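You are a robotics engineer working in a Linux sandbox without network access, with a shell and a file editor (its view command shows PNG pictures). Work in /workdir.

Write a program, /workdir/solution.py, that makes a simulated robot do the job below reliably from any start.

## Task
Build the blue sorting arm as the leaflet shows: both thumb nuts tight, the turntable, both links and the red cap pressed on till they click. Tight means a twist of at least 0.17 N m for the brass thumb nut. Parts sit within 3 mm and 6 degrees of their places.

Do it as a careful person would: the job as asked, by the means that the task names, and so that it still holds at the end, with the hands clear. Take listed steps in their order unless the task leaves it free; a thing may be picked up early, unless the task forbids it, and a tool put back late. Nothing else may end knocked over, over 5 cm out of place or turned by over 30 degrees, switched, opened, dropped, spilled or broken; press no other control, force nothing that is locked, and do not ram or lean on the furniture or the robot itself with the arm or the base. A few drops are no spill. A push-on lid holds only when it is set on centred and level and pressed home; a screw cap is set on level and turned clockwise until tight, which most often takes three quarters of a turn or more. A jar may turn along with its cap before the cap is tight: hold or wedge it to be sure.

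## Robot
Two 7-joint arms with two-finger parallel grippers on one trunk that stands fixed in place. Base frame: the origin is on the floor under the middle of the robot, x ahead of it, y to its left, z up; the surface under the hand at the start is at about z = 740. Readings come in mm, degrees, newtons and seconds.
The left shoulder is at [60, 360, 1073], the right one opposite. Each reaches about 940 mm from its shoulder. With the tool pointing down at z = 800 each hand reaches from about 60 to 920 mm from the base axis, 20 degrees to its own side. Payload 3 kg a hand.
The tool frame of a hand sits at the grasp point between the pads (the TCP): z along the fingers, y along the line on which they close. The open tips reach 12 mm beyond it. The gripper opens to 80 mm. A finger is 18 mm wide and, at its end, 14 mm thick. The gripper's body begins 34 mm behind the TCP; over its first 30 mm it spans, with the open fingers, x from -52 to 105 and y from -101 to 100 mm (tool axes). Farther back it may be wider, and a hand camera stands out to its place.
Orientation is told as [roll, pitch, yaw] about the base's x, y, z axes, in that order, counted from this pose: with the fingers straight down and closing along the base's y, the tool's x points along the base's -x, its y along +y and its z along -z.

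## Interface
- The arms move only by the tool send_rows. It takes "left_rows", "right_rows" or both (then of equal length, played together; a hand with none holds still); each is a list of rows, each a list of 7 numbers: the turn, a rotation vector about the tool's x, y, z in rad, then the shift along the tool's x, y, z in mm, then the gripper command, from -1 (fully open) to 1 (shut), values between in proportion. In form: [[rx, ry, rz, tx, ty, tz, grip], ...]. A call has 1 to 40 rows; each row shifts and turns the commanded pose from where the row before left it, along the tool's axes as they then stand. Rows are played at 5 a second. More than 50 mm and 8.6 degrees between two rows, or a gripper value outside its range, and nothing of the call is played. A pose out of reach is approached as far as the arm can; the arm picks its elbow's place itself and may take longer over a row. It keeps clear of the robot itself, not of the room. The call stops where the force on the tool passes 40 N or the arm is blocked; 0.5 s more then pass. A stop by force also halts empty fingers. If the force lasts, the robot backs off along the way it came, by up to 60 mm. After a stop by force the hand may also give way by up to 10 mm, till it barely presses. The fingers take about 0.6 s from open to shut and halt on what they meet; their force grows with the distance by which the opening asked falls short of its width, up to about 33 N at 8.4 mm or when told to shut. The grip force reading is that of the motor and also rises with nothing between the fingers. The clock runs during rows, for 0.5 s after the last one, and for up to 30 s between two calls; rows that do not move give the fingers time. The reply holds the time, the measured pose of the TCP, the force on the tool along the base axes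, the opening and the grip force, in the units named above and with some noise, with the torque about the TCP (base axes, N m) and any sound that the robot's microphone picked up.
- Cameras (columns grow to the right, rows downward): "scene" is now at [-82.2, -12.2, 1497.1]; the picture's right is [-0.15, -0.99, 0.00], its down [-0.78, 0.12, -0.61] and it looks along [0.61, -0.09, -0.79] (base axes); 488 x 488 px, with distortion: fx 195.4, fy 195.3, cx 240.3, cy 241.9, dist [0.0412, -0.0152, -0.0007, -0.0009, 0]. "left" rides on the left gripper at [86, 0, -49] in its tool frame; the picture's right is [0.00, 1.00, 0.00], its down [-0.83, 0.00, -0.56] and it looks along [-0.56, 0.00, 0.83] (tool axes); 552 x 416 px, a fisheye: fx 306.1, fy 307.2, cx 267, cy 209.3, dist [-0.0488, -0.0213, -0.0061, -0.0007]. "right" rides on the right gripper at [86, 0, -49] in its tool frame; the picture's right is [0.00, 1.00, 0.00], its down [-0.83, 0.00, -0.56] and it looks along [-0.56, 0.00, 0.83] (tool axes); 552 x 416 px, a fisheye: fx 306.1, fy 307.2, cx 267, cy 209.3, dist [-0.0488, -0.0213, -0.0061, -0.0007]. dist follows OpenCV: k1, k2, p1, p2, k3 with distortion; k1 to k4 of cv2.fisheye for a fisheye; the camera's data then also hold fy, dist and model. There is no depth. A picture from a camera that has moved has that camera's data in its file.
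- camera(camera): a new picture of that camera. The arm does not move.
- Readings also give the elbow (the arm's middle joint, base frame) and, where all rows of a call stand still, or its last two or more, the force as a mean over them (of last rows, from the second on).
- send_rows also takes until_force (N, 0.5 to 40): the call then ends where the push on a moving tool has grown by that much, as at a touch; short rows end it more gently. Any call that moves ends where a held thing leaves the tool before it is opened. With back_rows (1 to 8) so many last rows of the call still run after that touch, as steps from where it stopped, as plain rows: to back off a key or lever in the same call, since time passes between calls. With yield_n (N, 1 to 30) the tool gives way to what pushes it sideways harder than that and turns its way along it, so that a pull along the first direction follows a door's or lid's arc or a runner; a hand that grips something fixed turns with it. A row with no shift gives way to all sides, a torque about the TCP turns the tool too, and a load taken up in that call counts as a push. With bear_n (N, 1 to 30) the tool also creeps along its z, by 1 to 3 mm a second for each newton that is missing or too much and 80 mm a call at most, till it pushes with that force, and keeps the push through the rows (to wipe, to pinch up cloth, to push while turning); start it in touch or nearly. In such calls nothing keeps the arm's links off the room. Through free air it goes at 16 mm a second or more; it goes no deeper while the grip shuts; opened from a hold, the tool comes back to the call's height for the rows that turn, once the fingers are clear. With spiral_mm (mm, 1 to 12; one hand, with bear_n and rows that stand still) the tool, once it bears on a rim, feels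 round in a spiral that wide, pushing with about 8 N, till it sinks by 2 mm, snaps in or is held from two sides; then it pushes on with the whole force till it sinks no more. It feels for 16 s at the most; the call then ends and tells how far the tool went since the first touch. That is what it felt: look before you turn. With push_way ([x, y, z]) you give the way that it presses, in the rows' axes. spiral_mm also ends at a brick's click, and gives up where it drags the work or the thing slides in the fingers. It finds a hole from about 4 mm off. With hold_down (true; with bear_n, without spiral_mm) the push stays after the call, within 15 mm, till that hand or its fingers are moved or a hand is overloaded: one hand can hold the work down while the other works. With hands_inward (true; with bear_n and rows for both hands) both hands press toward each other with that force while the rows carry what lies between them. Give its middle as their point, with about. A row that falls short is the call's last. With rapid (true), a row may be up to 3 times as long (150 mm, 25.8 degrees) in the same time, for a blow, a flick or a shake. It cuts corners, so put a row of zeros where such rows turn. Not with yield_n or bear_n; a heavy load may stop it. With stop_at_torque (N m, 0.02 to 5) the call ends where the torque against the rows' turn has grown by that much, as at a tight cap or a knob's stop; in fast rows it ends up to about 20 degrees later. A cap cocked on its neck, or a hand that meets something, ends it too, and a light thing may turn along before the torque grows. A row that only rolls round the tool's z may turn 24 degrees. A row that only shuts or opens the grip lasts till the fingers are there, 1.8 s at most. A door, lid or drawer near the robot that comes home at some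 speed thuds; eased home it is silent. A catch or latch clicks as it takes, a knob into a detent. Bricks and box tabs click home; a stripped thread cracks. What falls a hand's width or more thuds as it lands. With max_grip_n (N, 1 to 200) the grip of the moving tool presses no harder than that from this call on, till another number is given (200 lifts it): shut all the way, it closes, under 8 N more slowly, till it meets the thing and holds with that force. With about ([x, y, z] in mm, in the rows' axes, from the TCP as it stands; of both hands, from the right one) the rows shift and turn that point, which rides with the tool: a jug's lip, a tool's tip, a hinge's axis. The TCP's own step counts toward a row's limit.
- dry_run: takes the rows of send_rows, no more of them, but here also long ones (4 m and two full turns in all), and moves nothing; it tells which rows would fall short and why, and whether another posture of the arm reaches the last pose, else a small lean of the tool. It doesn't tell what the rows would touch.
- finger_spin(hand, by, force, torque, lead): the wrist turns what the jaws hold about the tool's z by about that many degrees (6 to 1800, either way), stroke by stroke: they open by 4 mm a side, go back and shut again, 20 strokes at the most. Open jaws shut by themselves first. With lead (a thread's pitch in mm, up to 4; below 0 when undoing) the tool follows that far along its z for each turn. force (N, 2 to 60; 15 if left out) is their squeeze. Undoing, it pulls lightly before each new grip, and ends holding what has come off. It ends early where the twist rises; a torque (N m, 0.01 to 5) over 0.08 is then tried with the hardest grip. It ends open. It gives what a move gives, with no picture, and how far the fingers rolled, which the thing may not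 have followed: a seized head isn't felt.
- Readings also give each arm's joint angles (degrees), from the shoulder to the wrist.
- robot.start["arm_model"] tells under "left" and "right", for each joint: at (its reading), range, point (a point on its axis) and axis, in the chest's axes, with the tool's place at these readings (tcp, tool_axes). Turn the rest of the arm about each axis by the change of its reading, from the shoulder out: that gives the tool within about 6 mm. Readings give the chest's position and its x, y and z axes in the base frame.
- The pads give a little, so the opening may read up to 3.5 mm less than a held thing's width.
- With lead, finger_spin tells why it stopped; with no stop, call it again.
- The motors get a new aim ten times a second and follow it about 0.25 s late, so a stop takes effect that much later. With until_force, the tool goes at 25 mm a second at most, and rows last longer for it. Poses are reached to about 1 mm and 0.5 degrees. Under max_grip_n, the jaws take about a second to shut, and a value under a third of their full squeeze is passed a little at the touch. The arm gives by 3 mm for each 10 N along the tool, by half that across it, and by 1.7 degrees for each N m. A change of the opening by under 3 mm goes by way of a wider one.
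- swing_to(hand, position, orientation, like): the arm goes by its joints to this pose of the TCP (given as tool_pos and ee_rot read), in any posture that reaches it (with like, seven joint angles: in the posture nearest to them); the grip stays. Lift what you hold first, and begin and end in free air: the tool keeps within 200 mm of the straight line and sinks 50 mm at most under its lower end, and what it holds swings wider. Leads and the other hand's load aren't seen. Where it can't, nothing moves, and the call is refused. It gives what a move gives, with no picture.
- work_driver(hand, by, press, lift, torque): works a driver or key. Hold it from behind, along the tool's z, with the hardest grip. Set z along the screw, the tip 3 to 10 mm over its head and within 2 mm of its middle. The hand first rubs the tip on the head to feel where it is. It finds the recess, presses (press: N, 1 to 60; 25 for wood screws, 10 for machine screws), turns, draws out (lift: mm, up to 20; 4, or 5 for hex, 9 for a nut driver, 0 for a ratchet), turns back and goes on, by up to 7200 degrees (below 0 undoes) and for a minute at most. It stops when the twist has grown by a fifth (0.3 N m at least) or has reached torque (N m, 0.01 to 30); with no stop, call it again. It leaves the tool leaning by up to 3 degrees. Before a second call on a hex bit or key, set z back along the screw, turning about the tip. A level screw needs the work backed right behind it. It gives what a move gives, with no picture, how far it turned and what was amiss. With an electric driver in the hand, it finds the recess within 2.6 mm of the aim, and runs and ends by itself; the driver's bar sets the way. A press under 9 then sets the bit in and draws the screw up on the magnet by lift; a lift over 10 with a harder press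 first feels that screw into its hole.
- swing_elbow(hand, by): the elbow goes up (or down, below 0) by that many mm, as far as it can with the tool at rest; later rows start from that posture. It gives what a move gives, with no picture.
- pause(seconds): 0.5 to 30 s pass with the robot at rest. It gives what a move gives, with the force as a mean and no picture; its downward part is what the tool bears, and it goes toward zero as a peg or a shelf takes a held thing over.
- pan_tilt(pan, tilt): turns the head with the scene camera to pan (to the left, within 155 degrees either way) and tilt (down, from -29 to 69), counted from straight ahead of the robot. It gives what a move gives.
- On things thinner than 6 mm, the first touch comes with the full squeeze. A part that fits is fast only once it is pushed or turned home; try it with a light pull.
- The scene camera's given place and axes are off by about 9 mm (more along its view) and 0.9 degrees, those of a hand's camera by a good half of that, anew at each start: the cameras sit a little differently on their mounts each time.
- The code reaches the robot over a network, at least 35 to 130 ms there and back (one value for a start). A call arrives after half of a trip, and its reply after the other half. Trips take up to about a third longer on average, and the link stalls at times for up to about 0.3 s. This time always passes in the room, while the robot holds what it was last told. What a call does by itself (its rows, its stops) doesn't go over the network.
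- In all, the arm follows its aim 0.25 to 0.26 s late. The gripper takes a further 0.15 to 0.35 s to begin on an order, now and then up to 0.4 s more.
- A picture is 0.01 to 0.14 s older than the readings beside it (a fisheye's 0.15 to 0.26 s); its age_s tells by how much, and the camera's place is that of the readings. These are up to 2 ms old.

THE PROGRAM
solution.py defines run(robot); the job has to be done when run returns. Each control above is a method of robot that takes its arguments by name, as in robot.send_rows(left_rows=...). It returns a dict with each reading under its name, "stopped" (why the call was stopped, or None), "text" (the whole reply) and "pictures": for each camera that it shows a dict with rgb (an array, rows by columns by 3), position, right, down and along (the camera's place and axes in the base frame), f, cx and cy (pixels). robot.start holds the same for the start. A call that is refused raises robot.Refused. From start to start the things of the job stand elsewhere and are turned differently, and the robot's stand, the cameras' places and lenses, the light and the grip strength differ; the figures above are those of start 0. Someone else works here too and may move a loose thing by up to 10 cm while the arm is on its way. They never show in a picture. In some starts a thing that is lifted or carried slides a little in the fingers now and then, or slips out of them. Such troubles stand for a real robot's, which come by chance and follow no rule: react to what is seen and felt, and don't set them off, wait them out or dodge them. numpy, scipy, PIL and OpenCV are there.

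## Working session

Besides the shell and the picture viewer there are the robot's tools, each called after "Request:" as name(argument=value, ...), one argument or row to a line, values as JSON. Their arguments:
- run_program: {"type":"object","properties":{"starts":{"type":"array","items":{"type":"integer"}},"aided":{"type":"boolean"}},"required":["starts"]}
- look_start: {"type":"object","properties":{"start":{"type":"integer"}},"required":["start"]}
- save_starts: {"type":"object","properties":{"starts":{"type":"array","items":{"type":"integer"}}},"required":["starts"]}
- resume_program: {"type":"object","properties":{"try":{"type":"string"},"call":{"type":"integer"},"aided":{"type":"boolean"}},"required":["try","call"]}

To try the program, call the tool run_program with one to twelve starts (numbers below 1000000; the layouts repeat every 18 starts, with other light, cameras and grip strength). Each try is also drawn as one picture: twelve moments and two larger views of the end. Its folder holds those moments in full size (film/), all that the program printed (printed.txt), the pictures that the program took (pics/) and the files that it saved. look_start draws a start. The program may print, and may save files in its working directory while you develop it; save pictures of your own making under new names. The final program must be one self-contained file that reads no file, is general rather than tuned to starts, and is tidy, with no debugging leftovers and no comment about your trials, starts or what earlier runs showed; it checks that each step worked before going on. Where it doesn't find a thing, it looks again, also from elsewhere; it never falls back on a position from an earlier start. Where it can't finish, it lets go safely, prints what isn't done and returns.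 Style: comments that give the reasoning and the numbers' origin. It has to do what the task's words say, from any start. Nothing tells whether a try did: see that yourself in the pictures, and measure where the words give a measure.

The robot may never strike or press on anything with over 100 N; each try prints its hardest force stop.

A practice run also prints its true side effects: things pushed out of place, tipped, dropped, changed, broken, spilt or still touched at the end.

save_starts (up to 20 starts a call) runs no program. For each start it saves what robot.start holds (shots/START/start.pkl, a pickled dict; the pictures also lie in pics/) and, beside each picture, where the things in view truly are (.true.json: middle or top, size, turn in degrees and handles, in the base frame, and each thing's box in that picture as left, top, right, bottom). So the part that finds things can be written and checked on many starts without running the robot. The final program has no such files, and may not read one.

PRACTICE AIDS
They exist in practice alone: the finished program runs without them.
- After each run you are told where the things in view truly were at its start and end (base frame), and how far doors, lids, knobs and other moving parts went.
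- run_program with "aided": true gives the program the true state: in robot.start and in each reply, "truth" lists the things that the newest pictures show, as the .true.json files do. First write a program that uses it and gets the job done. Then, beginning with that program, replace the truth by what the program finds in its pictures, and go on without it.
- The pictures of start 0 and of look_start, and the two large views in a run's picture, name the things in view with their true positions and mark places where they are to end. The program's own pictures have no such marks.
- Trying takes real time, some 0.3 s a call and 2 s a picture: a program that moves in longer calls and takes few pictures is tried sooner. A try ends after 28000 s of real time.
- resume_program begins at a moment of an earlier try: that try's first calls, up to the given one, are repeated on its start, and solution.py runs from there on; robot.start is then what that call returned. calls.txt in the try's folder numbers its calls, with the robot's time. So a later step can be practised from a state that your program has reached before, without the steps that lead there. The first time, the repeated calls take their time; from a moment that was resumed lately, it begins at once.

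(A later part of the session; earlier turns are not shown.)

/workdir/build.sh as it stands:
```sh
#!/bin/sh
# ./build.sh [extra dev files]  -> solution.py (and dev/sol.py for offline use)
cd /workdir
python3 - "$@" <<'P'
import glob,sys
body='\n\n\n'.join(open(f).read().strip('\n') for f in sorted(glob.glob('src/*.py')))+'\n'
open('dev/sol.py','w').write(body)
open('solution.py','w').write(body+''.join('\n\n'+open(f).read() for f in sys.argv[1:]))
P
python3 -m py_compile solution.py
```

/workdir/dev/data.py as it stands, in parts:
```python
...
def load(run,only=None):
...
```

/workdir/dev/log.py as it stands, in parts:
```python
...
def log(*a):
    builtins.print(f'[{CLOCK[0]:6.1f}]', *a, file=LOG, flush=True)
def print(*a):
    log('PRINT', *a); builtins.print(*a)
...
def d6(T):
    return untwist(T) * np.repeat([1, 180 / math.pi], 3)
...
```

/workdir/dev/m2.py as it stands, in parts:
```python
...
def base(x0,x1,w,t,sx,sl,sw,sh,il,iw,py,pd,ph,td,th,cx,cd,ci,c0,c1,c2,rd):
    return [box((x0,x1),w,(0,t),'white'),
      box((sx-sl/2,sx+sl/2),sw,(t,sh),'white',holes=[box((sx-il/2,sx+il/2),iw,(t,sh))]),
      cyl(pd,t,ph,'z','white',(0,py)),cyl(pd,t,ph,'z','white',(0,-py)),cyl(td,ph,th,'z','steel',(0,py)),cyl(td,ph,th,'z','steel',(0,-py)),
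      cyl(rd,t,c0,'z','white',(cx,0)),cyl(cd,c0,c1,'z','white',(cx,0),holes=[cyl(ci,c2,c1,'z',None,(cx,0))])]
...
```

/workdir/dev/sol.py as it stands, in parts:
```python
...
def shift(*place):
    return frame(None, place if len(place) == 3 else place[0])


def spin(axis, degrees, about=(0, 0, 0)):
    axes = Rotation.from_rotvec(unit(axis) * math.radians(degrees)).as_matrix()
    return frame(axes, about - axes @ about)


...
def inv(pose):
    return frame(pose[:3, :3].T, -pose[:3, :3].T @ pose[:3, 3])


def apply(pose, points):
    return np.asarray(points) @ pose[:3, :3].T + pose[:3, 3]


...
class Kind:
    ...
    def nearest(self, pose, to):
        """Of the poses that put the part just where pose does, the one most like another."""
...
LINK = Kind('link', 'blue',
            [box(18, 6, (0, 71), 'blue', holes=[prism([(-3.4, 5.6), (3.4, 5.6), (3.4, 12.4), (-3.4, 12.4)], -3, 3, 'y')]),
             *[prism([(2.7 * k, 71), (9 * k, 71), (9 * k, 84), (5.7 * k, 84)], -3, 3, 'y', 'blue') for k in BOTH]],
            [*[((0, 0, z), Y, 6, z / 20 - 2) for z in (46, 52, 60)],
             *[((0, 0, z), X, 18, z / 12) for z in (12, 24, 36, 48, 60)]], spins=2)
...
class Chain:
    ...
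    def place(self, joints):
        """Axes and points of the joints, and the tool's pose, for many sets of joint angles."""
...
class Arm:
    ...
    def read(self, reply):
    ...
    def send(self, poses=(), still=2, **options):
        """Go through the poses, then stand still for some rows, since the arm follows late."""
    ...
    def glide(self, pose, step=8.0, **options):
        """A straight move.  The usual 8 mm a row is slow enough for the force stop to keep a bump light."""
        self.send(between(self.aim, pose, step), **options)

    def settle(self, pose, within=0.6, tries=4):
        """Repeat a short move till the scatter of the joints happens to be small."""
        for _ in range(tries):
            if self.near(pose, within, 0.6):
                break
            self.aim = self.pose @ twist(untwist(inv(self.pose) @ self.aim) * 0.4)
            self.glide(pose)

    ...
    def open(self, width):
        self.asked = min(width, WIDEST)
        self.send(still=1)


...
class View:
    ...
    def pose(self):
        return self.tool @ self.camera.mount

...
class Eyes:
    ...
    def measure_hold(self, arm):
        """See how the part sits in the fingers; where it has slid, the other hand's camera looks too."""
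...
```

```bash
cd /workdir; grep -n -A75 "== left link" runs/028_start28/log.txt | cut -c1-200 | head -90
```

```text
140:[1007.4] == left link #491
141-[1020.2]   measure v91 left link True 0.85 [743.2 189.1 748.7  -0.6   0.9  -0. ] err [-1.1 -0.5 -0.3] tilt 1/90 yaw -0/-90
142-[1020.2]   take left w 6.0 tcp [ 0. -0. 60.] tilt 1 yaw -0 cost 1.7 home
143-[1035.8]   taken o 5.6 miss [ 0.1 -0.   0.5 -0.  -0.1  0. ]
144-[1038.1]   hold v93 [0.94] change [-1.3  0.2 -0.2  0.  -0.4  0.8] err [ 0.1  0.4 -0.1] tilt 0/90 yaw -4/267
145-[1038.1]   seat at [671.3  56.5 835.3   0.    0.   -3.1] tilt 0 #508
146-[1045.6]       #513 {'until_force': 3} [671.2  56.8 897. ] F [-0.5  0.8  1.3] o 5.6 stopped in row 7 (left hand): touch  
147-[1045.6]   seated short 0.5  [0.5 0.7 1.4 0.2 0.4 0.1]
148-[1056.9]   pressed NO CLICK [ 0.9 -0.8  1.5 -0.4 -0.3 -0.1]
149-[1060.8]   INSERT FAILED
150-[1062.1]   hold v94 [0.95] change [-0.2 -0.   0.3  0.   0.5  0. ] err [ 0.1  0.  -0.4] tilt 0/90 yaw -3/268
151-[1062.1]   seat at [671.4  57.1 835.3   0.    0.   -2.9] tilt 0 #527
152-[1066.3]       #529 {'until_force': 3} [669.9  56.6 896.9] F [-0.8  0.8  0.3] o 5.5 stopped in row 8 (left hand): touch  
153-[1066.3]   seated short -0.3  [-0.3 -0.4  1.  -0.   0.2 -0.3]
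154-[1079.5]   pressed NO CLICK [-0.1 -0.7 -0.2 -0.1 -0.3  0.1]
155-[1083.4]   INSERT FAILED
156-[1084.7]   hold v95 [0.97] change [-0.2  0.  -0.4 -0.   0.3 -0. ] err [ 0.4  0.2 -0.3] tilt 0/90 yaw -3/268
157-[1084.7]   seat at [671.6  57.3 835.3   0.    0.   -2.9] tilt 0 #544
158-[1093.5]       #550 {'until_force': 3} [670.2  56.3 896.1] F [0.7 0.6 0.4] o 5.8 stopped in row 7 (left hand): touch  
159-[1093.5]   seated short -0.8  [ 0.3 -0.7  0.5  0.1  0.2 -0.2]
160-[1106.6]   pressed NO CLICK [ 0.1 -0.1 -0.3  0.2 -0.2 -0. ]
161-[1110.5]   INSERT FAILED
162-[1110.5] PRINT left link: it does not go in
163:[1110.5] == left link #562
164-[1110.5]   hold v96 [0.91] change [-0.1 -0.   0.3  0.  -0.5  0.1] err [ 1.3 -0.  -1.3] tilt 1/90 yaw -3/268
165-[1112.7]   hold v97 [0.93] change [ 0.1  0.   0.2 -0.  -0.2 -0.1] err [ 1.2 -0.3 -0.9] tilt 0/90 yaw -0/-90
166-[1112.7]   seat at [743.3 190.  748.6   0.1  -0.1  -0. ] tilt 0 #566
167-[1118.6]       #570 {'until_force': 3} [741.3 189.9 828.6] F [-0.2  0.8  0.2] o 5.6 stopped in row 4 (left hand): touch  
168-[1119.9]       #571 {'bear_n': 6} [741.6 189.8 828.5] F [-2.4  0.4  4.7] o 5.6   
169-[1126.7]       #572 {'bear_n': 6, 'spiral_mm': 3} [744.2 190.4 808.5] F [-0.3 -0.1  0.4] o 5.6 stopped in row 4 (left hand): it sank and bears again, or is held from  
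170-[1126.7]   seated short -0.9  [ 4.6  0.1 -0.8 -0.5 -2.   0.2]
171-[1136.3]   verify v99 True 0.69 [ 1.3  0.3  0.8  1.9 -0.   0.4] err [-0.1  0.9 -0.4] tilt 2/88 yaw 0/268 base [668.8   4.8  -0.1]
172-[1143.6]   measure v101 left link True 0.75 [745.8 190.1 748.7  -0.1  -0.3   0.2] err [ 0.6  0.3 -0.3] tilt 0/90 yaw 0/-89
173-[1143.6]   take left w 6.0 tcp [ 0.  0. 60.] tilt 0 yaw 0 cost 1.7 home
174-[1159.6]   taken o 5.8 miss [-0.2 -0.   0.5  0.  -0.2  0. ]
175-[1161.9]   hold v103 [0.81] change [ 0.2  0.1  0.3  0.2 -1.   0.7] err [-0.   0.6 10.4] tilt 1/90 yaw -0/-90
176-[1161.9]   seat at [669.7  55.7 835.3   0.    0.    0.5] tilt 0 #599
177-[1170.7]       #605 {'until_force': 3} [669.9  55.8 896.4] F [0.  1.8 0.6] o 5.8 stopped in row 7 (left hand): touch  
178-[1170.7]   seated short 0.3  [-0.2  0.3  0.3 -0.  -0.  -0.3]
179-[1181.9]   pressed NO CLICK [-0.5 -1.   0.2 -0.2 -0.  -0. ]
180-[1185.8]   INSERT FAILED
181-[1187.1]   hold v104 [0.83] change [ 0.   0.1  0.2 -0.3 -2.1  0.3] err [-0.1 -0.5 10.6] tilt 2/89 yaw -0/-89
182-[1187.1]   seat at [669.7  55.6 835.3   0.    0.    0.7] tilt 1 #618
183-[1192.4]       #621 {'until_force': 3} [670.   55.2 896.2] F [ 0.3  0.8 -0.6] o 5.7 stopped in row 7 (left hand): touch  
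184-[1192.4]   seated short -0.2  [-1.   0.4 -0.1  0.5  0.1 -0.1]
185-[1204.1]   pressed NO CLICK [-0.7 -1.4  0.2 -0.3  0.2  0.1]
186-[1208.0]   INSERT FAILED
187-[1209.3]   hold v105 [0.81] change [-0.4 -0.  -0.3  0.  -0.9 -0. ] err [ 0.8 -0.3 10.5] tilt 1/90 yaw 0/-89
188-[1209.3]   seat at [669.7  55.7 835.3   0.    0.    0.7] tilt 3 #635
189-[1214.7]       #638 {'until_force': 3} [670.8  55.4 896.1] F [ 0.3  1.4 -0.5] o 5.5 stopped in row 8 (left hand): touch  
190-[1214.7]   seated short -0.1  [ 0.2  0.3  0.1  0.4 -0.2  0.2]
191-[1226.4]   pressed NO CLICK [ 0.2 -1.5  0.  -0.3  0.1 -0.1]
192-[1230.3]   INSERT FAILED
193-[1230.3] PRINT left link: it does not go in
194:[1230.3] == left link #649
195-[1230.3]   hold v106 [0.84] change [-0.1 -0.  -0.2  0.1 -0.4 -0. ] err [ 1.4  0.  11.3] tilt 1/90 yaw 1/-88
196-[1232.6]   hold v107 [0.82] change [ 0.6  0.1 -0.2 -0.1  0.1 -0.1] err [ 0.4 -0.2 11.1] tilt 1/89 yaw 0/-89
197-[1232.6]   seat at [744.1 189.6 749.    0.1  -0.1  -0.1] tilt 4 #653
198-[1234.4]       #654 {'until_force': 4} [746.1 189.1 839.5] F [ 0.8 -0.2 -0.6] o 5.9 stopped in row 6 (left hand): touch  
199-[1235.5]       #655 {'until_force': 3} [746.2 189.  839.5] F [0.8 0.1 0.1] o 5.9 stopped in row 2 (left hand): touch  
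200-[1236.8]       #656 {'bear_n': 6} [746.4 188.9 839.4] F [-2.   0.   5.9] o 5.9   
201-[1253.6]       #657 {'bear_n': 6, 'spiral_mm': 3} [746.  190.9 838.6] F [-1.8 -2.9  6.6] o 6.0   
202-[1253.6]   seated short 29.4  [ 0.5  1.4 29.4 -0.3 -0.   2.1]
203-[1258.7]   INSERT FAILED
204-[1259.9]   hold v108 [0.86] change [-0.2 -0.2 -0.7  0.5 -0.5 -0.2] err [ 1.5  0.  10.8] tilt 1/90 yaw 0/-89
205-[1259.9]   seat at [744.1 189.6 749.    0.1  -0.1  -0.1] tilt 4 #664
206-[1261.7]       #665 {'until_force': 4} [745.3 189.6 838.6] F [0.1 0.1 0.3] o 6.0 stopped in row 5 (left hand): touch  
207-[1262.8]       #666 {'until_force': 3} [745.3 189.6 838.6] F [-0.7 -0.9 -0.2] o 6.0 stopped in row 2 (left hand): touch  
208-[1264.1]       #667 {'bear_n': 6} [745.6 189.4 838.5] F [-1.1 -0.1  5.5] o 6.0   
209-[1280.9]       #668 {'bear_n': 6, 'spiral_mm': 3} [747.3 188.6 837.3] F [-1.1  1.9  5.8] o 6.0   
210-[1280.9]   seated short 28.9  [ 1.8 -0.4 28.9  0.2  0.2 -0.7]
211-[1286.0]   INSERT FAILED
212-[1287.3]   hold v109 [0.87] change [-0.1  0.1 -0.1 -0.2 -0.7  0.1] err [2.3 0.5 9.6] tilt 1/90 yaw 0/-89
213-[1287.3]   seat at [744.1 189.6 749.    0.1  -0.1  -0.1] tilt 5 #675
214-[1289.0]       #676 {'until_force': 4} [745.5 189.3 837.7] F [-0.8  0.9 -1. ] o 6.0 stopped in row 6 (left hand): touch  
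215-[1290.1]       #677 {'until_force': 3} [745.5 189.2 837.7] F [-1.1 -0.2 -0.5] o 6.0 stopped in row 2 (left hand): touch  
216-[1291.4]       #678 {'bear_n': 6} [746.  189.1 837.6] F [-1.8  0.3  5.9] o 6.0   
217-[1308.2]       #679 {'bear_n': 6, 'spiral_mm': 3} [743.3 188.4 837.1] F [4.  1.  6.2] o 6.0   
218-[1308.2]   seated short 28.8  [-0.6 -0.9 28.7 -0.1 -1.5  2.9]
219-[1313.4]   INSERT FAILED
220-[1313.4] PRINT left link: it does not go in
221:[1313.4] == left link #683
222-[1313.4]   hold v110 [0.88] change [ 0.7  0.1 -0.2 -0.2  1.3  0.1] err [0.9 0.1 8.9] tilt 1/90 yaw -1/-90
223-[1314.8]   hold v111 [0.87] change [ 0.4  0.   0.1 -0.   0.5  0. ] err [ 0.2 -0.2  8.9] tilt 1/90 yaw -0/-90
224-[1314.8]   seat at [744.1 189.6 749.    0.1  -0.1  -0.1] tilt 5 #687
225-[1316.6]       #688 {'until_force': 4} [746.8 188.8 837.1] F [0.  0.7 1.1] o 6.0 stopped in row 5 (left hand): touch  
226-[1317.6]       #689 {'until_force': 3} [746.8 188.8 837.1] F [0.7 0.3 0.1] o 6.0 stopped in row 2 (left hand): touch  
227-[1318.9]       #690 {'bear_n': 6} [747.1 189.  836.9] F [-2.5  0.1  5.7] o 6.0   
228-[1335.7]       #691 {'bear_n': 6, 'spiral_mm': 3} [745.1 188.8 836.2] F [3.2 0.1 6.8] o 6.0   
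229-[1335.7]   seated short 28.0  [-0.5 -0.6 28.  -0.2 -0.4  1.6]
```

```bash
cd /workdir; export OMP_NUM_THREADS=1 OPENBLAS_NUM_THREADS=1; cat > /tmp/a.py <<'E'
import pickle,glob,numpy as np
for d in sorted(glob.glob('/workdir/runs/028_*')):
    S=pickle.load(open(d+'/shots.pkl','rb'))
    last={}
    for s in S[-6:]:
        for t in s['truth'] or []:
            if any(w in t['name'] for w in('link','small')): last[(t['name'],t['centre'][1]>s['poses'][0][1,3])]=t
    B=S[-1]['poses'][0][:3,3].round(1)
    print(d[-7:],B,[(k[0][-5:],(np.array(t['centre'])-B).round(1).tolist(),t['foot_top_z'],t['tilt'],t['yaw']) for k,t in last.items()])
print([t for t in S[5]['truth'] if 'link' in t['name']])
E
python3 /tmp/a.py; cat runs/024*/log.txt | cut -c1-260 | head -40
```

```text
start21 [568.2  13.  748.3] [('servo', [-0.2, 39.0, 88.7], [822.0, 853.0], 93, -179.0), ('servo', [0.8, -30.0, 90.7], [823.0, 855.0], 86, 1.0), (' link', [73.8, 136.0, 89.7], [796.0, 880.0], 91, 2.0), (' link', [0.8, -84.0, 128.7], [835.0, 920.0], 90, 3.0)]
start22 [668.6 -95.9 748.5] [('servo', [-0.6, 33.9, 88.5], [822.0, 852.0], 92, -180.0), ('servo', [0.4, -36.1, 88.5], [822.0, 853.0], 92, 0.0), (' link', [0.4, 51.9, 128.5], [835.0, 920.0], 92, -180.0), (' link', [1.4, -53.1, 128.5], [835.0, 920.0], 92, 1.0)]
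start23 [669.4  54.3 748.1] [('servo', [0.6, 33.7, 88.9], [822.0, 852.0], 92, 180.0), ('servo', [-0.4, -35.3, 88.9], [822.0, 852.0], 91, 0.0), (' link', [-0.4, 51.7, 128.9], [835.0, 920.0], 92, 180.0), (' link', [-0.4, -52.3, 129.9], [835.0, 920.0], 91, 0.0)]
start24 [618.2   5.  748.2] [('servo', [0.8, 35.0, 88.8], [822.0, 853.0], 92, -180.0), ('servo', [0.8, -35.0, 88.8], [822.0, 853.0], 92, 0.0), (' link', [0.8, 52.0, 128.8], [835.0, 919.0], 92, -180.0), (' link', [0.8, -53.0, 128.8], [835.0, 919.0], 92, 0.0)]
start25 [518.6  58.  748.5] [('servo', [1.4, 36.0, 88.5], [823.0, 852.0], 90, 179.0), ('servo', [1.4, -33.0, 88.5], [823.0, 852.0], 90, -1.0), (' link', [14.4, 470.0, 41.5], [748.0, 833.0], 90, 1.0)]
start26 [618.9 -45.1 747.6] [('servo', [0.1, 36.1, 89.4], [822.0, 853.0], 92, 180.0), ('servo', [-0.9, -33.9, 89.4], [822.0, 853.0], 92, -1.0), (' link', [1.1, 53.1, 129.4], [835.0, 920.0], 92, 180.0), (' link', [0.1, -50.9, 129.4], [835.0, 920.0], 92, -1.0)]
start28 [668.5   3.5 748.5] [('servo', [1.5, 34.5, 88.5], [822.0, 852.0], 92, 179.0), ('servo', [-0.5, -35.5, 88.5], [822.0, 852.0], 92, -1.0), (' link', [0.5, 51.5, 128.5], [835.0, 920.0], 92, 180.0), (' link', [-0.5, -52.5, 128.5], [835.0, 919.0], 92, -1.0)]
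start29 [ 618.7 -145.9  747.8] [('servo', [-0.7, 34.9, 89.2], [822.0, 852.0], 92, -180.0), ('servo', [0.3, -35.1, 89.2], [822.0, 852.0], 92, 1.0), (' link', [-0.7, 51.9, 129.2], [835.0, 920.0], 92, -179.0), (' link', [0.3, -52.1, 129.2], [835.0, 919.0], 92, 1.0)]
start30 [ 618.8 -145.2  746.9] [('servo', [-0.8, 35.2, 90.1], [822.0, 852.0], 92, -179.0), ('servo', [0.2, -34.8, 90.1], [822.0, 853.0], 92, 1.0), (' link', [-0.8, 52.2, 130.1], [835.0, 920.0], 92, -179.0), (' link', [1.2, -51.8, 130.1], [835.0, 919.0], 92, 1.0)]
start33 [619.8 -44.3 748.6] [('servo', [1.2, 34.3, 88.4], [822.0, 852.0], 92, 180.0), ('servo', [0.2, -35.7, 88.4], [822.0, 853.0], 92, 1.0), (' link', [0.2, 51.3, 128.4], [835.0, 920.0], 92, 180.0), (' link', [0.2, -52.7, 128.4], [835.0, 920.0], 92, 1.0)]
start34 [568.9   5.1 748.3] [('servo', [-1.9, 34.9, 88.7], [822.0, 853.0], 93, -179.0), ('servo', [0.1, -35.1, 88.7], [822.0, 853.0], 92, 2.0), (' link', [-0.9, 52.9, 128.7], [835.0, 919.0], 93, -179.0), (' link', [1.1, -52.1, 128.7], [835.0, 919.0], 92, 2.0)]
start35 [669.1 -98.  748.6] [('servo', [0.9, 35.0, 88.4], [822.0, 853.0], 92, 179.0), ('servo', [-0.1, -35.0, 88.4], [822.0, 853.0], 92, -1.0), (' link', [1.9, 52.0, 128.4], [835.0, 920.0], 92, 179.0), (' link', [-1.1, -53.0, 128.4], [835.0, 919.0], 92, -1.0)]
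[{'name': 'blue forked link', 'centre': [745.0, 90.0, 791.0], 'size': [18.0, 84.0, 6.0], 'yaw': -180.0, 'tilt': 90, 'foot_top_z': [749.0, 833.0]}, {'name': 'blue forked link', 'centre': [745.0, 40.0, 791.0], 'size': [18.0, 84.0, 6.0], 'yaw': 0.0, 'tilt': 90, 'foot_top_z': [749.0, 833.0]}]
[1198.9]   hold v0 0.96 change [-1.3  0.2 -0.7  0.2 -0.9 -0.2] err [ 0.5  0.5 -0. ] tilt 2/90 yaw -0/90
[1201.0] entry tool [ -1.8 -59.9 149. ] F [-0.1  0.1  0. ] T [2. 2. 3.] o 5.4  [(' plate', [0.0, -31.0, 86.0], 0, -90.0, [805.0, 863.0]), (' servo', [0.0, -34.0, 89.0], 90, 0.0, [823.0, 852.0]), ('d link', [-1.0, -59.0, 132.0], 91, 0.0, [837.0, 922.0])]
[1203.3] glide tool [ -2.  -48.  149.3] F [ 0.4 -1.5 -0.5] T [-6. -4. -1.] o 5.4  [(' plate', [0.0, -29.0, 86.0], 5, -90.0, [805.0, 864.0]), (' servo', [-1.0, -31.0, 90.0], 85, 0.0, [822.0, 855.0]), ('d link', [-2.0, -47.0, 132.0], 91, 0.0, [838.0, 923.0])]
[1204.8]       #573 {'bear_n': 8} [ 567.9 -139.2  898.4] F [-0.8 -4.7  0.2] o 5.9   
[1204.8] bear 8 tool [ -1.7 -44.6 150.3] F [-0.3 -3.7 -0.3] T [-25.   4.  -3.] o 5.9  [(' plate', [0.0, -28.0, 87.0], 7, -90.0, [806.0, 864.0]), (' servo', [-1.0, -29.0, 91.0], 83, 0.0, [822.0, 856.0]), ('d link', [-1.0, -44.0, 133.0], 89, 0.0, [839.0, 923.0])
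[1206.3]       #575 {'bear_n': 13} [ 567.  -135.5  899.3] F [ 1.4 -9.7 -0.1] o 5.8   
[1206.3] bear 13 tool [ -2.6 -40.9 151.2] F [ 0.7 -7.8  0.4] T [-52.  -2.  -1.] o 5.8  [(' plate', [-1.0, -27.0, 87.0], 9, -90.0, [806.0, 864.0]), (' servo', [-1.0, -28.0, 91.0], 81, 0.0, [822.0, 857.0]), ('d link', [-2.0, -41.0, 134.0], 87, 0.0, [840.0, 924.0
[1208.2]       #577 {} [ 568.5 -138.4  897.3] F [-0.3 -7.7  0.9] o 5.9  HEARD snap 
[1208.2] rock 0 tool [ -1.1 -43.8 149.2] F [-1.8 -6.8  1.2] T [-48.  10.   4.] o 5.9 CLICK [(' plate', [0.0, -28.0, 87.0], 6, -90.0, [805.0, 864.0]), (' servo', [0.0, -30.0, 90.0], 85, 0.0, [822.0, 855.0]), ('d link', [-1.0, -44.0, 132.0], 88, 0.0, [838.0, 922
[1208.2] end, cpu 1 pictures 1
```

```bash
cd /workdir; export OMP_NUM_THREADS=1 OPENBLAS_NUM_THREADS=1; cat > dev/x2.py <<'E'
def tell(job, arm, what, k):
    arm.send(still=3)
    out = arm.robot.camera(camera=arm.side)
    B = job.room.base.pose[:3, 3]
    d = d6(inv(job.room.base.pose) @ arm.pose @ arm.hold @ shift(0, 0, 9))
    log(what, 'hole', d[:3].round(1), 'roll %.1f' % (k * d[3]), 'F', arm.force, 'CLICK' if arm.clicked else '',
        [(t['name'][-4:], (np.array(t['centre']) - B.round()).astype(int).tolist()[1:], t['tilt']) for t in out['truth'] if any(w in t['name'] for w in ('link', 'small', 'side')) and 0 < k * (t['centre'][1] - B[1]) < 70])
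STEPS = [(0, 0), (2, 0), (3, 0), (4, 0), (5, 0), (5, 1), (5, 2), (5, 3), (6, 3), (6, 5), (7, 5)]
def experiment(job):
    room = job.room; arm = next(a for a in room.arms if a.part); part = arm.part
    k = np.sign(part.place[1, 3]); part.place = shift(0, 50.3 * k, 87)
    view = job.eyes.measure_hold(arm)
    goal = room.goal(part); way = -k * goal[:3, 1]
    home = part.kind.nearest(goal, arm.pose @ arm.hold) @ inv(arm.hold)
    pivot = apply(goal, (0, -18.3 * k, -25)); axis = np.cross(Z, way)
    arm.glide(shift(-9 * way) @ home, 5); arm.settle(shift(-9 * way) @ home); tell(job, arm, 'entry', k)
    for lean, depth in STEPS:
        arm.glide(shift(depth * way) @ spin(axis, lean, pivot) @ home, 2); tell(job, arm, f'lean {lean} depth {depth}', k)
        if arm.clicked: return
E
python3 dev/resume.py 028_start28 93 dev/x2.py
```

```text
resume 028_start28 at call 508 measure_hold/bring
```

Request:
resume_program(
  try="028_start28",
  call=508,
  aided=true,
)

```text
start 28: the program ran to its end; ended at 1059 s after 24 calls; force stops 0; side effects: link is still touched; picture: runs/029_start28/film.png
truly, at the start (base frame, mm): large servo middle [667.0, -113.0, 773.0], turned 42.0 degrees; white clamp plate middle [515.0, 240.0, 759.0], turned -90.0 degrees; blue side plate middle [730.0, 305.0, 778.0], turned -90.0 degrees; small servo middle [650.0, 298.0, 763.0], turned -180.0 degrees; blue side plate middle [730.0, 250.0, 778.0], turned -90.0 degrees; small servo middle [650.0, 218.0, 763.0], turned 0.0 degrees; blue bridge middle [503.0, -260.0, 757.0], turned 28.0 degrees; round electromagnet middle [459.0, -339.0, 772.0], turned -81.0 degrees; wooden magnet head middle [452.0, -166.0, 759.0], turned -126.0 degrees; blue forearm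 middle [701.0, -230.0, 786.0], turned -90.0 degrees; brass thumb nut middle [461.0, 160.0, 749.0], turned 145.0 degrees; brass thumb nut middle [574.0, 412.0, 747.0], turned -28.0 degrees; blue turntable middle [520.0, -140.0, 759.0], turned -90.0 degrees; blue forked link middle [745.0, 190.0, 791.0], turned -180.0 degrees; blue forked link middle [745.0, 140.0, 791.0], turned 0.0 degrees; red end cap middle [823.0, -173.0, 747.0], turned 60.0 degrees
truly, at the end (base frame, mm): large servo middle [679.0, 4.0, 781.0], turned -90.0 degrees; white clamp plate middle [669.0, 5.0, 796.0], turned -90.0 degrees; blue side plate middle [669.0, 34.0, 834.0], turned -92.0 degrees; small servo middle [669.0, 36.0, 838.0], turned 178.0 degrees; blue side plate middle [668.0, -29.0, 834.0], turned -92.0 degrees; small servo middle [667.0, -33.0, 837.0], turned -1.0 degrees; blue bridge middle [669.0, 1.0, 861.0], turned 88.0 degrees; round electromagnet middle [459.0, -339.0, 772.0], turned -81.0 degrees; wooden magnet head middle [451.0, -166.0, 759.0], turned -126.0 degrees; blue forearm middle [701.0, -230.0, 786.0], turned -90.0 degrees; brass thumb nut middle [669.0, 61.0, 805.0], turned 47.0 degrees; brass thumb nut middle [669.0, -51.0, 805.0], turned -86.0 degrees; blue turntable middle [669.0, 4.0, 809.0], turned -92.0 degrees; blue forked link middle [669.0, 48.0, 880.0], turned 178.0 degrees; blue forked link middle [667.0, -51.0, 876.0], turned -1.0 degrees; red end cap middle [823.0, -173.0, 747.0], turned 60.0 degrees
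```

```bash
cd /workdir; cat runs/029*/log.txt | cut -c1-260 | head -40
```

```text
[1039.2]   hold v0 [0.96] change [-1.4  0.2 -0.2  0.  -0.4  0.7] err [ 0.2  0.7 -0.2] tilt 0/90 yaw -4/267
[1043.8] entry hole [ 2.3 59.3 96.5] roll 0.1 F [-0.1  0.1  0.1]  [('late', [32, 86], 0), ('ervo', [35, 89], 90), ('link', [59, 130], 90)]
[1047.0] lean 0 depth 0 hole [ 2.  51.3 97. ] roll -0.2 F [ 0.1 -0.2  0.1]  [('late', [32, 86], 1), ('ervo', [34, 90], 89), ('link', [51, 130], 90)]
[1049.7] lean 2 depth 0 hole [ 2.6 49.8 97.4] roll 2.1 F [0.1 0.6 0.5]  [('late', [31, 86], 3), ('ervo', [33, 90], 87), ('link', [48, 131], 88)]
[1052.0] lean 3 depth 0 hole [ 1.1 48.6 97.5] roll 2.7 F [0.3 1.7 1.5]  [('late', [30, 86], 4), ('ervo', [32, 90], 86), ('link', [47, 131], 87)]
[1054.5] lean 4 depth 0 hole [ 1.5 48.4 97.9] roll 3.9 F [-0.3  0.9  0.8]  [('late', [30, 86], 4), ('ervo', [32, 90], 86), ('link', [46, 131], 86)]
[1056.9] lean 5 depth 0 hole [ 1.4 48.1 98.2] roll 5.2 F [ 0.6  0.9 -0. ]  [('late', [30, 86], 4), ('ervo', [32, 90], 86), ('link', [45, 131], 84)]
[1058.1]       #530 {} [668.4  46.8 897.9] F [ 0.1 -0.1  2.1] o 5.8  HEARD snap 
[1059.3] lean 5 depth 1 hole [ 1.5 46.3 98.4] roll 4.9 F [0.5 1.6 1.2] CLICK [('late', [29, 86], 5), ('ervo', [31, 90], 85), ('link', [43, 132], 85)]
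[1059.3] end, cpu 2 pictures 1
```

```bash
cd /workdir; export OMP_NUM_THREADS=1 OPENBLAS_NUM_THREADS=1; python3 - <<'E'
import re
s=open('dev/x2.py').read()
s=re.sub(r'STEPS = .*','STEPS = [(0, 0, 0), (0, 2, 0), (0, 4, 1), (0, 6, 1), (0, 8, 2), (0, 0, 0), (1.5, 2, 0), (1.5, 4, .5), (1.5, 6, 1), (1.5, 0, 0), (3, 1, 0), (3, 2, 0), (3, 3, 0), (3, 4, 0), (3, 6, 0)]',s)
s=s.replace('for lean, depth in STEPS','for lean, depth, up in STEPS').replace('shift(depth * way) @ spin','shift(depth * way + up * Z) @ spin').replace("depth {depth}'","depth {depth} up {up}'")
open('dev/x2.py','w').write(s)
E
python3 dev/resume.py 028_start28 93 dev/x2.py
```

```text
resume 028_start28 at call 508 measure_hold/bring
```

Request:
resume_program(
  try="028_start28",
  call=508,
  aided=true,
)

```text
start 28: the program ran to its end; ended at 1048 s after 11 calls; force stops 0; side effects: link is still touched; picture: runs/030_start28/film.png
truly, at the start (base frame, mm): large servo middle [667.0, -113.0, 773.0], turned 42.0 degrees; white clamp plate middle [515.0, 240.0, 759.0], turned -90.0 degrees; blue side plate middle [730.0, 305.0, 778.0], turned -90.0 degrees; small servo middle [650.0, 298.0, 763.0], turned -180.0 degrees; blue side plate middle [730.0, 250.0, 778.0], turned -90.0 degrees; small servo middle [650.0, 218.0, 763.0], turned 0.0 degrees; blue bridge middle [503.0, -260.0, 757.0], turned 28.0 degrees; round electromagnet middle [459.0, -339.0, 772.0], turned -81.0 degrees; wooden magnet head middle [452.0, -166.0, 759.0], turned -126.0 degrees; blue forearm middle [701.0, -230.0, 786.0], turned -90.0 degrees; brass thumb nut middle [461.0, 160.0, 749.0], turned 145.0 degrees; brass thumb nut middle [574.0, 412.0, 747.0], turned -28.0 degrees;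 blue turntable middle [520.0, -140.0, 759.0], turned -90.0 degrees; blue forked link middle [745.0, 190.0, 791.0], turned -180.0 degrees; blue forked link middle [745.0, 140.0, 791.0], turned 0.0 degrees; red end cap middle [823.0, -173.0, 747.0], turned 60.0 degrees
truly, at the end (base frame, mm): large servo middle [679.0, 5.0, 781.0], turned -90.0 degrees; white clamp plate middle [669.0, 5.0, 796.0], turned -90.0 degrees; blue side plate middle [670.0, 36.0, 834.0], turned -92.0 degrees; small servo middle [670.0, 38.0, 837.0], turned 178.0 degrees; blue side plate middle [668.0, -28.0, 834.0], turned -92.0 degrees; small servo middle [668.0, -31.0, 837.0], turned -1.0 degrees; blue bridge middle [670.0, 3.0, 861.0], turned 88.0 degrees; round electromagnet middle [459.0, -339.0, 772.0], turned -81.0 degrees; wooden magnet head middle [451.0, -166.0, 759.0], turned -126.0 degrees; blue forearm middle [701.0, -230.0, 786.0], turned -90.0 degrees; brass thumb nut middle [669.0, 61.0, 805.0], turned 47.0 degrees; brass thumb nut middle [669.0, -51.0, 805.0], turned -86.0 degrees; blue turntable middle [669.0, 5.0, 809.0], turned -92.0 degrees; blue forked link middle [670.0, 54.0, 878.0], turned 178.0 degrees; blue forked link middle [667.0, -48.0, 877.0], turned -1.0 degrees; red end cap middle [823.0, -173.0, 747.0], turned 60.0 degrees
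```

```bash
cd /workdir; cat runs/030*/log.txt | cut -c1-260 | head -40
```

```text
[1039.2]   hold v0 [0.96] change [-1.4  0.2 -0.2  0.1 -0.4  0.7] err [ 0.1  0.4 -0. ] tilt 0/90 yaw -4/267
[1042.4] entry hole [ 2.4 59.1 96.3] roll -0.4 F [-0.1  0.1 -0.1]  [('late', [32, 86], 0), ('ervo', [35, 89], 90), ('link', [59, 130], 90)]
[1045.7] lean 0 depth 0 up 0 hole [ 2.3 50.  97. ] roll 0.2 F [-0.   0.7  0.8]  [('late', [31, 86], 2), ('ervo', [33, 90], 88), ('link', [50, 130], 90)]
[1046.9]       #517 {} [669.1  53.8 896.6] F [0.3 1.6 1. ] o 5.8  HEARD snap 
[1048.0] lean 0 depth 2 up 0 hole [ 2.4 49.1 96.6] roll -0.1 F [0.7 1.3 1.6] CLICK [('late', [31, 86], 2), ('ervo', [33, 89], 90), ('link', [49, 130], 90)]
[1048.0] end, cpu 0 pictures 1
```

```bash
cd /workdir; export OMP_NUM_THREADS=1 OPENBLAS_NUM_THREADS=1; python3 - <<'E'
import re
s=open('dev/x2.py').read()
s=re.sub(r'STEPS = .*','STEPS = [(0, -1, -1), (0, 0, -2.5), (0, 2, -2.5), (0, 4, -2.5), (0, 6, -2.5), (0, 8, -2.5), (0, 5, -2.5), (0, 5, -1.5), (0, 5, -.5), (0, 5, .5), (0, 5, 1.5), (2, 3, 0), (4, 2, 0), (5, 2, 0)]',s)
open('dev/x2.py','w').write(s)
E
python3 dev/resume.py 028_start28 93 dev/x2.py
```

```text
resume 028_start28 at call 508 measure_hold/bring
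```

Request:
resume_program(
  try="028_start28",
  call=508,
  aided=true,
)

```text
start 28: the program ran to its end; ended at 1080 s after 49 calls; force stops 0; side effects: link is still touched; picture: runs/031_start28/film.png
truly, at the start (base frame, mm): large servo middle [667.0, -113.0, 773.0], turned 42.0 degrees; white clamp plate middle [515.0, 240.0, 759.0], turned -90.0 degrees; blue side plate middle [730.0, 305.0, 778.0], turned -90.0 degrees; small servo middle [650.0, 298.0, 763.0], turned -180.0 degrees; blue side plate middle [730.0, 250.0, 778.0], turned -90.0 degrees; small servo middle [650.0, 218.0, 763.0], turned 0.0 degrees; blue bridge middle [503.0, -260.0, 757.0], turned 28.0 degrees; round electromagnet middle [459.0, -339.0, 772.0], turned -81.0 degrees; wooden magnet head middle [452.0, -166.0, 759.0], turned -126.0 degrees; blue forearm middle [701.0, -230.0, 786.0], turned -90.0 degrees; brass thumb nut middle [461.0, 160.0, 749.0], turned 145.0 degrees; brass thumb nut middle [574.0, 412.0, 747.0], turned -28.0 degrees; blue turntable middle [520.0, -140.0, 759.0], turned -90.0 degrees; blue forked link middle [745.0, 190.0, 791.0], turned -180.0 degrees; blue forked link middle [745.0, 140.0, 791.0], turned 0.0 degrees; red end cap middle [823.0, -173.0, 747.0], turned 60.0 degrees
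truly, at the end (base frame, mm): large servo middle [679.0, 4.0, 781.0], turned -90.0 degrees; white clamp plate middle [669.0, 4.0, 796.0], turned -90.0 degrees; blue side plate middle [670.0, 29.0, 842.0], turned -92.0 degrees; small servo middle [670.0, 30.0, 845.0], turned 178.0 degrees; blue side plate middle [668.0, -35.0, 840.0], turned -92.0 degrees; small servo middle [667.0, -39.0, 843.0], turned -2.0 degrees; blue bridge middle [669.0, -9.0, 870.0], turned 88.0 degrees; round electromagnet middle [459.0, -339.0, 772.0], turned -81.0 degrees; wooden magnet head middle [451.0, -166.0, 759.0], turned -126.0 degrees; blue forearm middle [701.0, -230.0, 786.0], turned -90.0 degrees; brass thumb nut middle [669.0, 60.0, 805.0], turned 47.0 degrees; brass thumb nut middle [669.0, -52.0, 805.0], turned -86.0 degrees; blue turntable middle [669.0, 4.0, 809.0], turned -92.0 degrees; blue forked link middle [669.0, 48.0, 879.0], turned 178.0 degrees; blue forked link middle [666.0, -65.0, 878.0], turned -2.0 degrees; red end cap middle [823.0, -173.0, 747.0], turned 60.0 degrees
```

```bash
cd /workdir; cat runs/031*/log.txt | cut -c1-260 | head -40
```

```text
[1039.2]   hold v0 [0.95] change [-1.4  0.2 -0.2  0.1 -0.4  0.7] err [ 0.1  0.4 -0. ] tilt 0/90 yaw -4/267
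[1042.4] entry hole [ 2.6 58.9 96.3] roll -0.4 F [-0.1  0.1 -0.1]  [('late', [32, 86], 0), ('ervo', [35, 89], 90), ('link', [59, 130], 90)]
[1045.5] lean 0 depth -1 up -1 hole [ 2.1 51.5 96.8] roll 0.2 F [0.3 2.1 2.5]  [('late', [30, 86], 4), ('ervo', [32, 90], 86), ('link', [51, 130], 89)]
[1048.1] lean 0 depth 0 up -2.5 hole [ 2.5 51.7 96.2] roll 0.3 F [0.4 3.7 4.6]  [('late', [30, 86], 4), ('ervo', [32, 89], 86), ('link', [52, 129], 89)]
[1052.6] lean 0 depth 2 up -2.5 hole [ 1.2 50.  91.3] roll 0.2 F [0.2 3.9 0.1]  [('late', [28, 87], 7), ('ervo', [30, 90], 83), ('link', [50, 125], 89)]
[1055.2] lean 0 depth 4 up -2.5 hole [ 1.3 48.  93. ] roll -0.1 F [-0.   6.5  0.1]  [('late', [27, 87], 9), ('ervo', [29, 91], 81), ('link', [48, 126], 89)]
[1057.8] lean 0 depth 6 up -2.5 hole [ 1.7 46.3 94.3] roll 0.3 F [0.7 8.6 0.8]  [('late', [26, 88], 10), ('ervo', [28, 92], 80), ('link', [47, 127], 87)]
[1060.4] lean 0 depth 8 up -2.5 hole [ 2.2 43.7 95. ] roll 0.1 F [-0.1 10.5  1.8]  [('late', [26, 89], 11), ('ervo', [27, 93], 78), ('link', [45, 128], 85)]
[1063.0] lean 0 depth 5 up -2.5 hole [ 0.8 44.1 94.2] roll -0.2 F [0.3 7.9 1.5]  [('late', [26, 89], 11), ('ervo', [27, 93], 78), ('link', [45, 127], 86)]
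[1065.5] lean 0 depth 5 up -1.5 hole [ 1.2 44.9 94.6] roll -0.3 F [0.4 6.4 0.8]  [('late', [25, 90], 12), ('ervo', [27, 94], 78), ('link', [46, 128], 88)]
[1067.9] lean 0 depth 5 up -0.5 hole [ 1.  44.3 95.2] roll -0.4 F [0.2 5.6 0. ]  [('late', [24, 91], 13), ('ervo', [26, 95], 76), ('link', [45, 129], 89)]
[1070.3] lean 0 depth 5 up 0.5 hole [ 1.6 44.2 97.6] roll -0.0 F [-0.3  3.7  0.1]  [('late', [24, 92], 14), ('ervo', [25, 96], 75), ('link', [44, 131], 89)]
[1072.7] lean 0 depth 5 up 1.5 hole [ 1.8 43.4 99.2] roll -0.4 F [-0.1  2.1 -0.3]  [('late', [23, 93], 16), ('ervo', [25, 97], 74), ('link', [44, 132], 90)]
[1075.1] lean 2 depth 3 up 0 hole [ 1.2 46.1 98.4] roll 2.0 F [0.1 0.8 0. ]  [('late', [25, 93], 13), ('ervo', [26, 97], 76), ('link', [45, 132], 87)]
[1077.5] lean 4 depth 2 up 0 hole [ 1.6 45.2 98.7] roll 3.6 F [-0.1  0.9  0.3]  [('late', [24, 93], 15), ('ervo', [25, 97], 75), ('link', [43, 132], 86)]
[1079.9] lean 5 depth 2 up 0 hole [ 1.8 45.7 97.5] roll 5.0 F [-0.3  0.8  0.3]  [('late', [24, 94], 15), ('ervo', [25, 97], 75), ('link', [43, 131], 85)]
[1079.9] end, cpu 1 pictures 1
```

```bash
cd /workdir
grep -n -A400 "== red cap" runs/028_start28/log.txt | grep -v "^[0-9]*-\[.*\]       #.*until_force" | cut -c1-190 | sed 's/  */ /g' | head -90
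```

```text
500:[2373.5] == red cap #1203
501-[2384.9] measure v176 red cap True 0.61 [ 822.8 -173. 754.2 -180. 1.7 -159. ] err [-0.1 0.1 0.8] tilt 178/180 yaw -159/150
502-[2384.9] take right w 16.0 tcp [-0. 0. -4.5] tilt 2 yaw -9 cost 3.4 STOPOVER [ 517.9 -196.8 759.7] steep 180
503-[2409.4] taken o 14.5 miss [ 0.4 -0. -0.3 0. -0.1 -0. ]
504-[2414.8] hold v178 [0.75, 0.75, 0.75] change [-2.7 0.1 1.2 0. 1.4 -0. ] err [ 1.2 1.9 -0.2] tilt 179/178 yaw -120/218
506-[2418.4] lowered [-0.1 0.6 -2.4 0. 0.1 -0.1] tilt 1
507:[2422.7] == red cap #1227
508-[2426.2] measure v180 red cap True 0.73 [ 517.3 -199.8 763.6 -180. 0.8 166.7] err [0.4 0.1 1.3] tilt 179/180 yaw 167/218
509-[2426.2] take left w 16.0 tcp [-8.1 0. -1.1] tilt 46 yaw -163 cost 7.1 STOPOVER [ 511.5 -196.8 754.9] steep 90
510-[2444.4] shown red cap 0.00 212
511-[2444.4] PRINT red cap: the red cap is not where it was
512:[2444.4] == red cap #1238
513-[2444.4] find [('red cap', array([ 517.4, -199.9, 757.3]))]
514-[2477.1] measure v186 red cap True 0.85 [ 528.7 -257.3 763.1 -180. 1.5 180. ] err [-0.1 0.7 0.8] tilt 178/180 yaw 180/212
515-[2481.3] measure v188 red cap True 0.81 [ 528.6 -257.8 763.5 -180. 2.2 140. ] err [-0.2 0.1 1.1] tilt 178/180 yaw 140/212
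516-[2481.3] take right w 16.0 tcp [-8.1 0. -1.1] tilt 43 yaw -11 cost 6.9 STOPOVER [ 514.7 -202.3 754.9] steep 90
517-[2501.8] taken o 15.1 miss [-0.2 -0. 0.2 -0. 0.1 -0. ]
518-[2505.9] hold v190 [0.82] change [ 0.7 0.1 -0.9 0. 0.9 0. ] err [-0.7 -0.8 0.8] tilt 115/116 yaw -121/262
520-[2509.3] lowered [-1.9 0.3 -1.5 0.1 -0.1 -0.1] tilt 22
521:[2513.6] == red cap #1281
522-[2517.0] measure v192 red cap True 0.53 [ 521.2 -196.5 757.7 -180. 86.3 59.2] err [-0.1 -0.9 0.2] tilt 94/86 yaw 59/237
523-[2517.0] take right w 16.0 tcp [ 7. -0. 12.] tilt 19 yaw 59 cost 7.5 home
524-[2532.4] taken o 14.7 miss [ 0.9 0. 0.9 0. 0.1 -0. ]
525-[2538.0] hold v194 [0.81] change [ 0.4 0.1 -0.1 0.1 -0. 0.3] err [-0.4 0. 1.1] tilt 1/179 yaw 150/-8
526-[2538.0] seat at [558.6 1.9 864. -0. 0. 149.8] tilt 75 #1300
528-[2545.1] #1305 {'bear_n': 6} [552.9 6.5 883. ] F [ 0.7 -0.2 7.2] o 14.7 
529-[2561.8] #1306 {'bear_n': 6, 'spiral_mm': 3} [552.1 8.8 883.4] F [-0.5 -0.2 7.2] o 14.7 
530-[2561.8] seated short 8.4 [ 1. -2.6 8.5 0. 0.4 0.4]
531-[2567.3] INSERT FAILED
532-[2568.6] hold v195 [0.84] change [ 0.1 -0. -0.1 0. -0.4 0.2] err [-0.9 0.5 1.4] tilt 1/180 yaw 150/-8
533-[2568.6] seat at [558.6 1.7 864. -0. 0. 149.8] tilt 75 #1313
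535-[2576.8] #1319 {'bear_n': 6} [551.5 5.9 883.3] F [0. 1.1 5.4] o 14.7 
536-[2593.6] #1320 {'bear_n': 6, 'spiral_mm': 3} [552.4 7.3 883.5] F [ 0. -0.7 4.4] o 14.7 
537-[2593.6] seated short 8.8 [ 0. -1.5 8.9 -0.1 0.4 -1.3]
538-[2599.0] INSERT FAILED
539-[2600.3] hold v196 [0.82] change [ 0.1 0. -0. 0. 0.2 0.1] err [-0.6 0.2 1.6] tilt 0/180 yaw 150/-7
540-[2600.3] seat at [558.5 1.3 864. -0. 0. 149.8] tilt 75 #1327
542-[2607.3] #1332 {'bear_n': 6} [551.7 5.5 883.3] F [ 0.7 -1.1 4.2] o 14.7 
543-[2624.1] #1333 {'bear_n': 6, 'spiral_mm': 3} [550.5 7.5 883.4] F [ 0.7 -0.6 7.2] o 14.7 
544-[2624.1] seated short 8.8 [ 1.9 -1.2 8.9 -0. 0.5 0.4]
545-[2629.6] INSERT FAILED
546-[2629.6] PRINT red cap: it does not go in
547:[2629.6] == red cap #1337
548-[2629.6] hold v197 [0.82] change [ 0. -0. 0. 0. -0.1 0.1] err [-1.1 0.1 1.6] tilt 0/180 yaw 150/-7
549-[2633.5] hold v198 [0.75] change [-0.7 0. 0.3 0. 0.9 0.1] err [-0. 0.3 1.1] tilt 23/156 yaw -180/21
551-[2637.1] lowered [-0. 0. 0.2 -0.2 0. -0. ] tilt 50
552-[2650.7] verify v200 True 0.79 [-0.2 0.5 0.9 -0.1 -0.1 0. ] err [ 0.1 0.7 -0.3] tilt 0/0 yaw -0/44 base [668.6 3.1 -0.3]
553-[2664.8] measure v202 red cap True 0.57 [ 625.5 172.9 763. 180. 2.1 -103.9] err [-0.5 0.1 0.6] tilt 178/180 yaw -104/24
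554-[2664.8] take left w 16.0 tcp [-4.9 0. -2.2] tilt 43 yaw 105 cost 7.6 STOPOVER [629.4 179.6 756.9] steep 90
555-[2683.3] taken o 15.4 miss [-0.6 -0. -0. -0. 0.2 -0. ]
556-[2689.4] hold v204 [0.81] change [ 0.9 0.3 -0.7 0.1 0.5 0.1] err [0.3 0.2 0.9] tilt 114/116 yaw 90/198
558-[2693.0] lowered [ 0.3 0.5 -0.2 0. 0.3 0. ] tilt 22
559:[2697.3] == red cap #1376
560-[2700.8] measure v206 red cap True 0.62 [632.7 171.8 756.8 0. 90. 89.3] err [ 0.8 1.2 -0.2] tilt 90/88 yaw 89/-86
561-[2700.8] take left w 16.0 tcp [ 8.9 -0. 12.5] tilt 15 yaw -91 cost 7.4 home
562-[2715.4] taken o 15.2 miss [-0. 0. -1.1 -0. 0.4 -0. ]
563-[2720.5] hold v208 [0.79] change [-0.2 0.1 -0.2 -0.1 -1.6 -0.2] err [-0.3 -0.5 1.5] tilt 2/177 yaw -150/150
564-[2720.5] seat at [ 558. 3.6 864. 0. 0. -150.3] tilt 74 #1394
566-[2726.5] #1398 {'bear_n': 6} [551.8 -0.8 884.5] F [-1.4 0.9 5.5] o 15.1 
567-[2743.2] #1399 {'bear_n': 6, 'spiral_mm': 3} [554.2 -0.8 884.6] F [-1.1 1.3 5.4] o 15.1 
568-[2743.2] seated short 8.4 [-2.3 2.2 8.5 -0.1 0.1 -0.9]
569-[2748.7] INSERT FAILED
570-[2750.0] hold v209 [0.84] change [-0.4 0.1 0.4 -0. 0.3 -0.2] err [-0.1 -0.8 0.8] tilt 0/179 yaw -150/150
571-[2750.0] seat at [ 558. 3.7 864. 0. 0. -150.3] tilt 76 #1406
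573-[2757.2] #1411 {'bear_n': 6} [550.7 -0.8 884.3] F [-0.3 0.7 7.4] o 15.1 
574-[2774.0] #1412 {'bear_n': 6, 'spiral_mm': 3} [552.4 -2.2 884.4] F [-0.3 0.9 5.3] o 15.1 
575-[2774.0] seated short 7.7 [-0.3 2.7 7.7 0. 0.1 -0.9]
576-[2779.5] INSERT FAILED
577-[2781.4] hold v210 [0.79] change [ 0.1 0.1 -0.1 -0. 0.1 -0.1] err [0.4 0. 0.7] tilt 0/179 yaw -180/120
578-[2781.4] seat at [558. 3.7 864. 0. 0. 179.7] tilt 76 #1419
580-[2787.3] #1423 {'bear_n': 6} [549.9 3.2 884.4] F [ 0.2 -0.1 5.8] o 15.1 
581-[2804.1] #1424 {'bear_n': 6, 'spiral_mm': 3} [552.3 3.6 884.4] F [-1.2 -0.5 7.7] o 15.1 
582-[2804.1] seated short 7.9 [-2.3 0.5 7.9 0. 0.2 -0.8]
583-[2809.5] INSERT FAILED
584-[2809.5] PRINT red cap: it does not go in
585:[2809.5] == red cap #1428
586-[2809.5] hold v211 [0.78] change [ 0.2 -0. -0.1 -0. 0.2 -0.2] err [-0.2 -0.3 1. ] tilt 0/179 yaw -180/119
587-[2824.7] hold v212 [0.57] change [ 0.5 -0. -0.4 0. 0.4 0. ] err [-0.5 -0.6 1.3] tilt 24/155 yaw 120/62
589-[2828.2] lowered [ 0.5 0.1 0.9 0.3 -0.2 0. ] tilt 51
590-[2849.2] verify v216 True 0.66 [-0.4 1.2 0.4 1.4 0.3 -0. ] err [-0.4 0.7 -0.5] tilt 2/0 yaw -0/41 base [668.9 3.5 -0. ]
591-[2856.9] measure v218 red cap True 0.56 [627.1 176.4 763.2 180. 1.8 87.9] err [ 0. -0.8 0.9] tilt 178/180 yaw 88/59
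592-[2856.9] take left w 16.0 tcp [-8.1 0. -1.1] tilt 47 yaw 88 cost 7.4 STOPOVER [623.4 176.7 756.7] steep 90
593-[2884.6] taken o 14.8 miss [-0. 0. 0.3 -0. -0.4 -0. ]
594-[2890.1] hold v220 [0.78] change [-0. 0.4 -0.4 0.3 -1.7 0.3] err [-0.1 0.8 0.4] tilt 112/112 yaw 150/-43
596-[2893.7] lowered [-0.1 0.4 0. -0.1 0.1 0.1] tilt 19
597:[2898.3] == red cap #1475
598-[2902.3] measure v222 red cap True 0.60 [630.6 173.1 756.9 180. 90. -29.5] err [-0.9 1.2 -0.1] tilt 90/88 yaw -30/-31
599-[2902.3] take left w 16.0 tcp [ 8.9 -0. 12.5] tilt 15 yaw -30 cost 7.5 home
600-[2915.6] taken o 14.9 miss [ 0.5 -0. -0.5 0. 0.3 -0. ]
601-[2922.1] hold v224 [0.84] change [-0.2 0.3 0.1 0.1 -0.7 0.3] err [-0.1 -0.4 0.1] tilt 1/178 yaw -150/183
```

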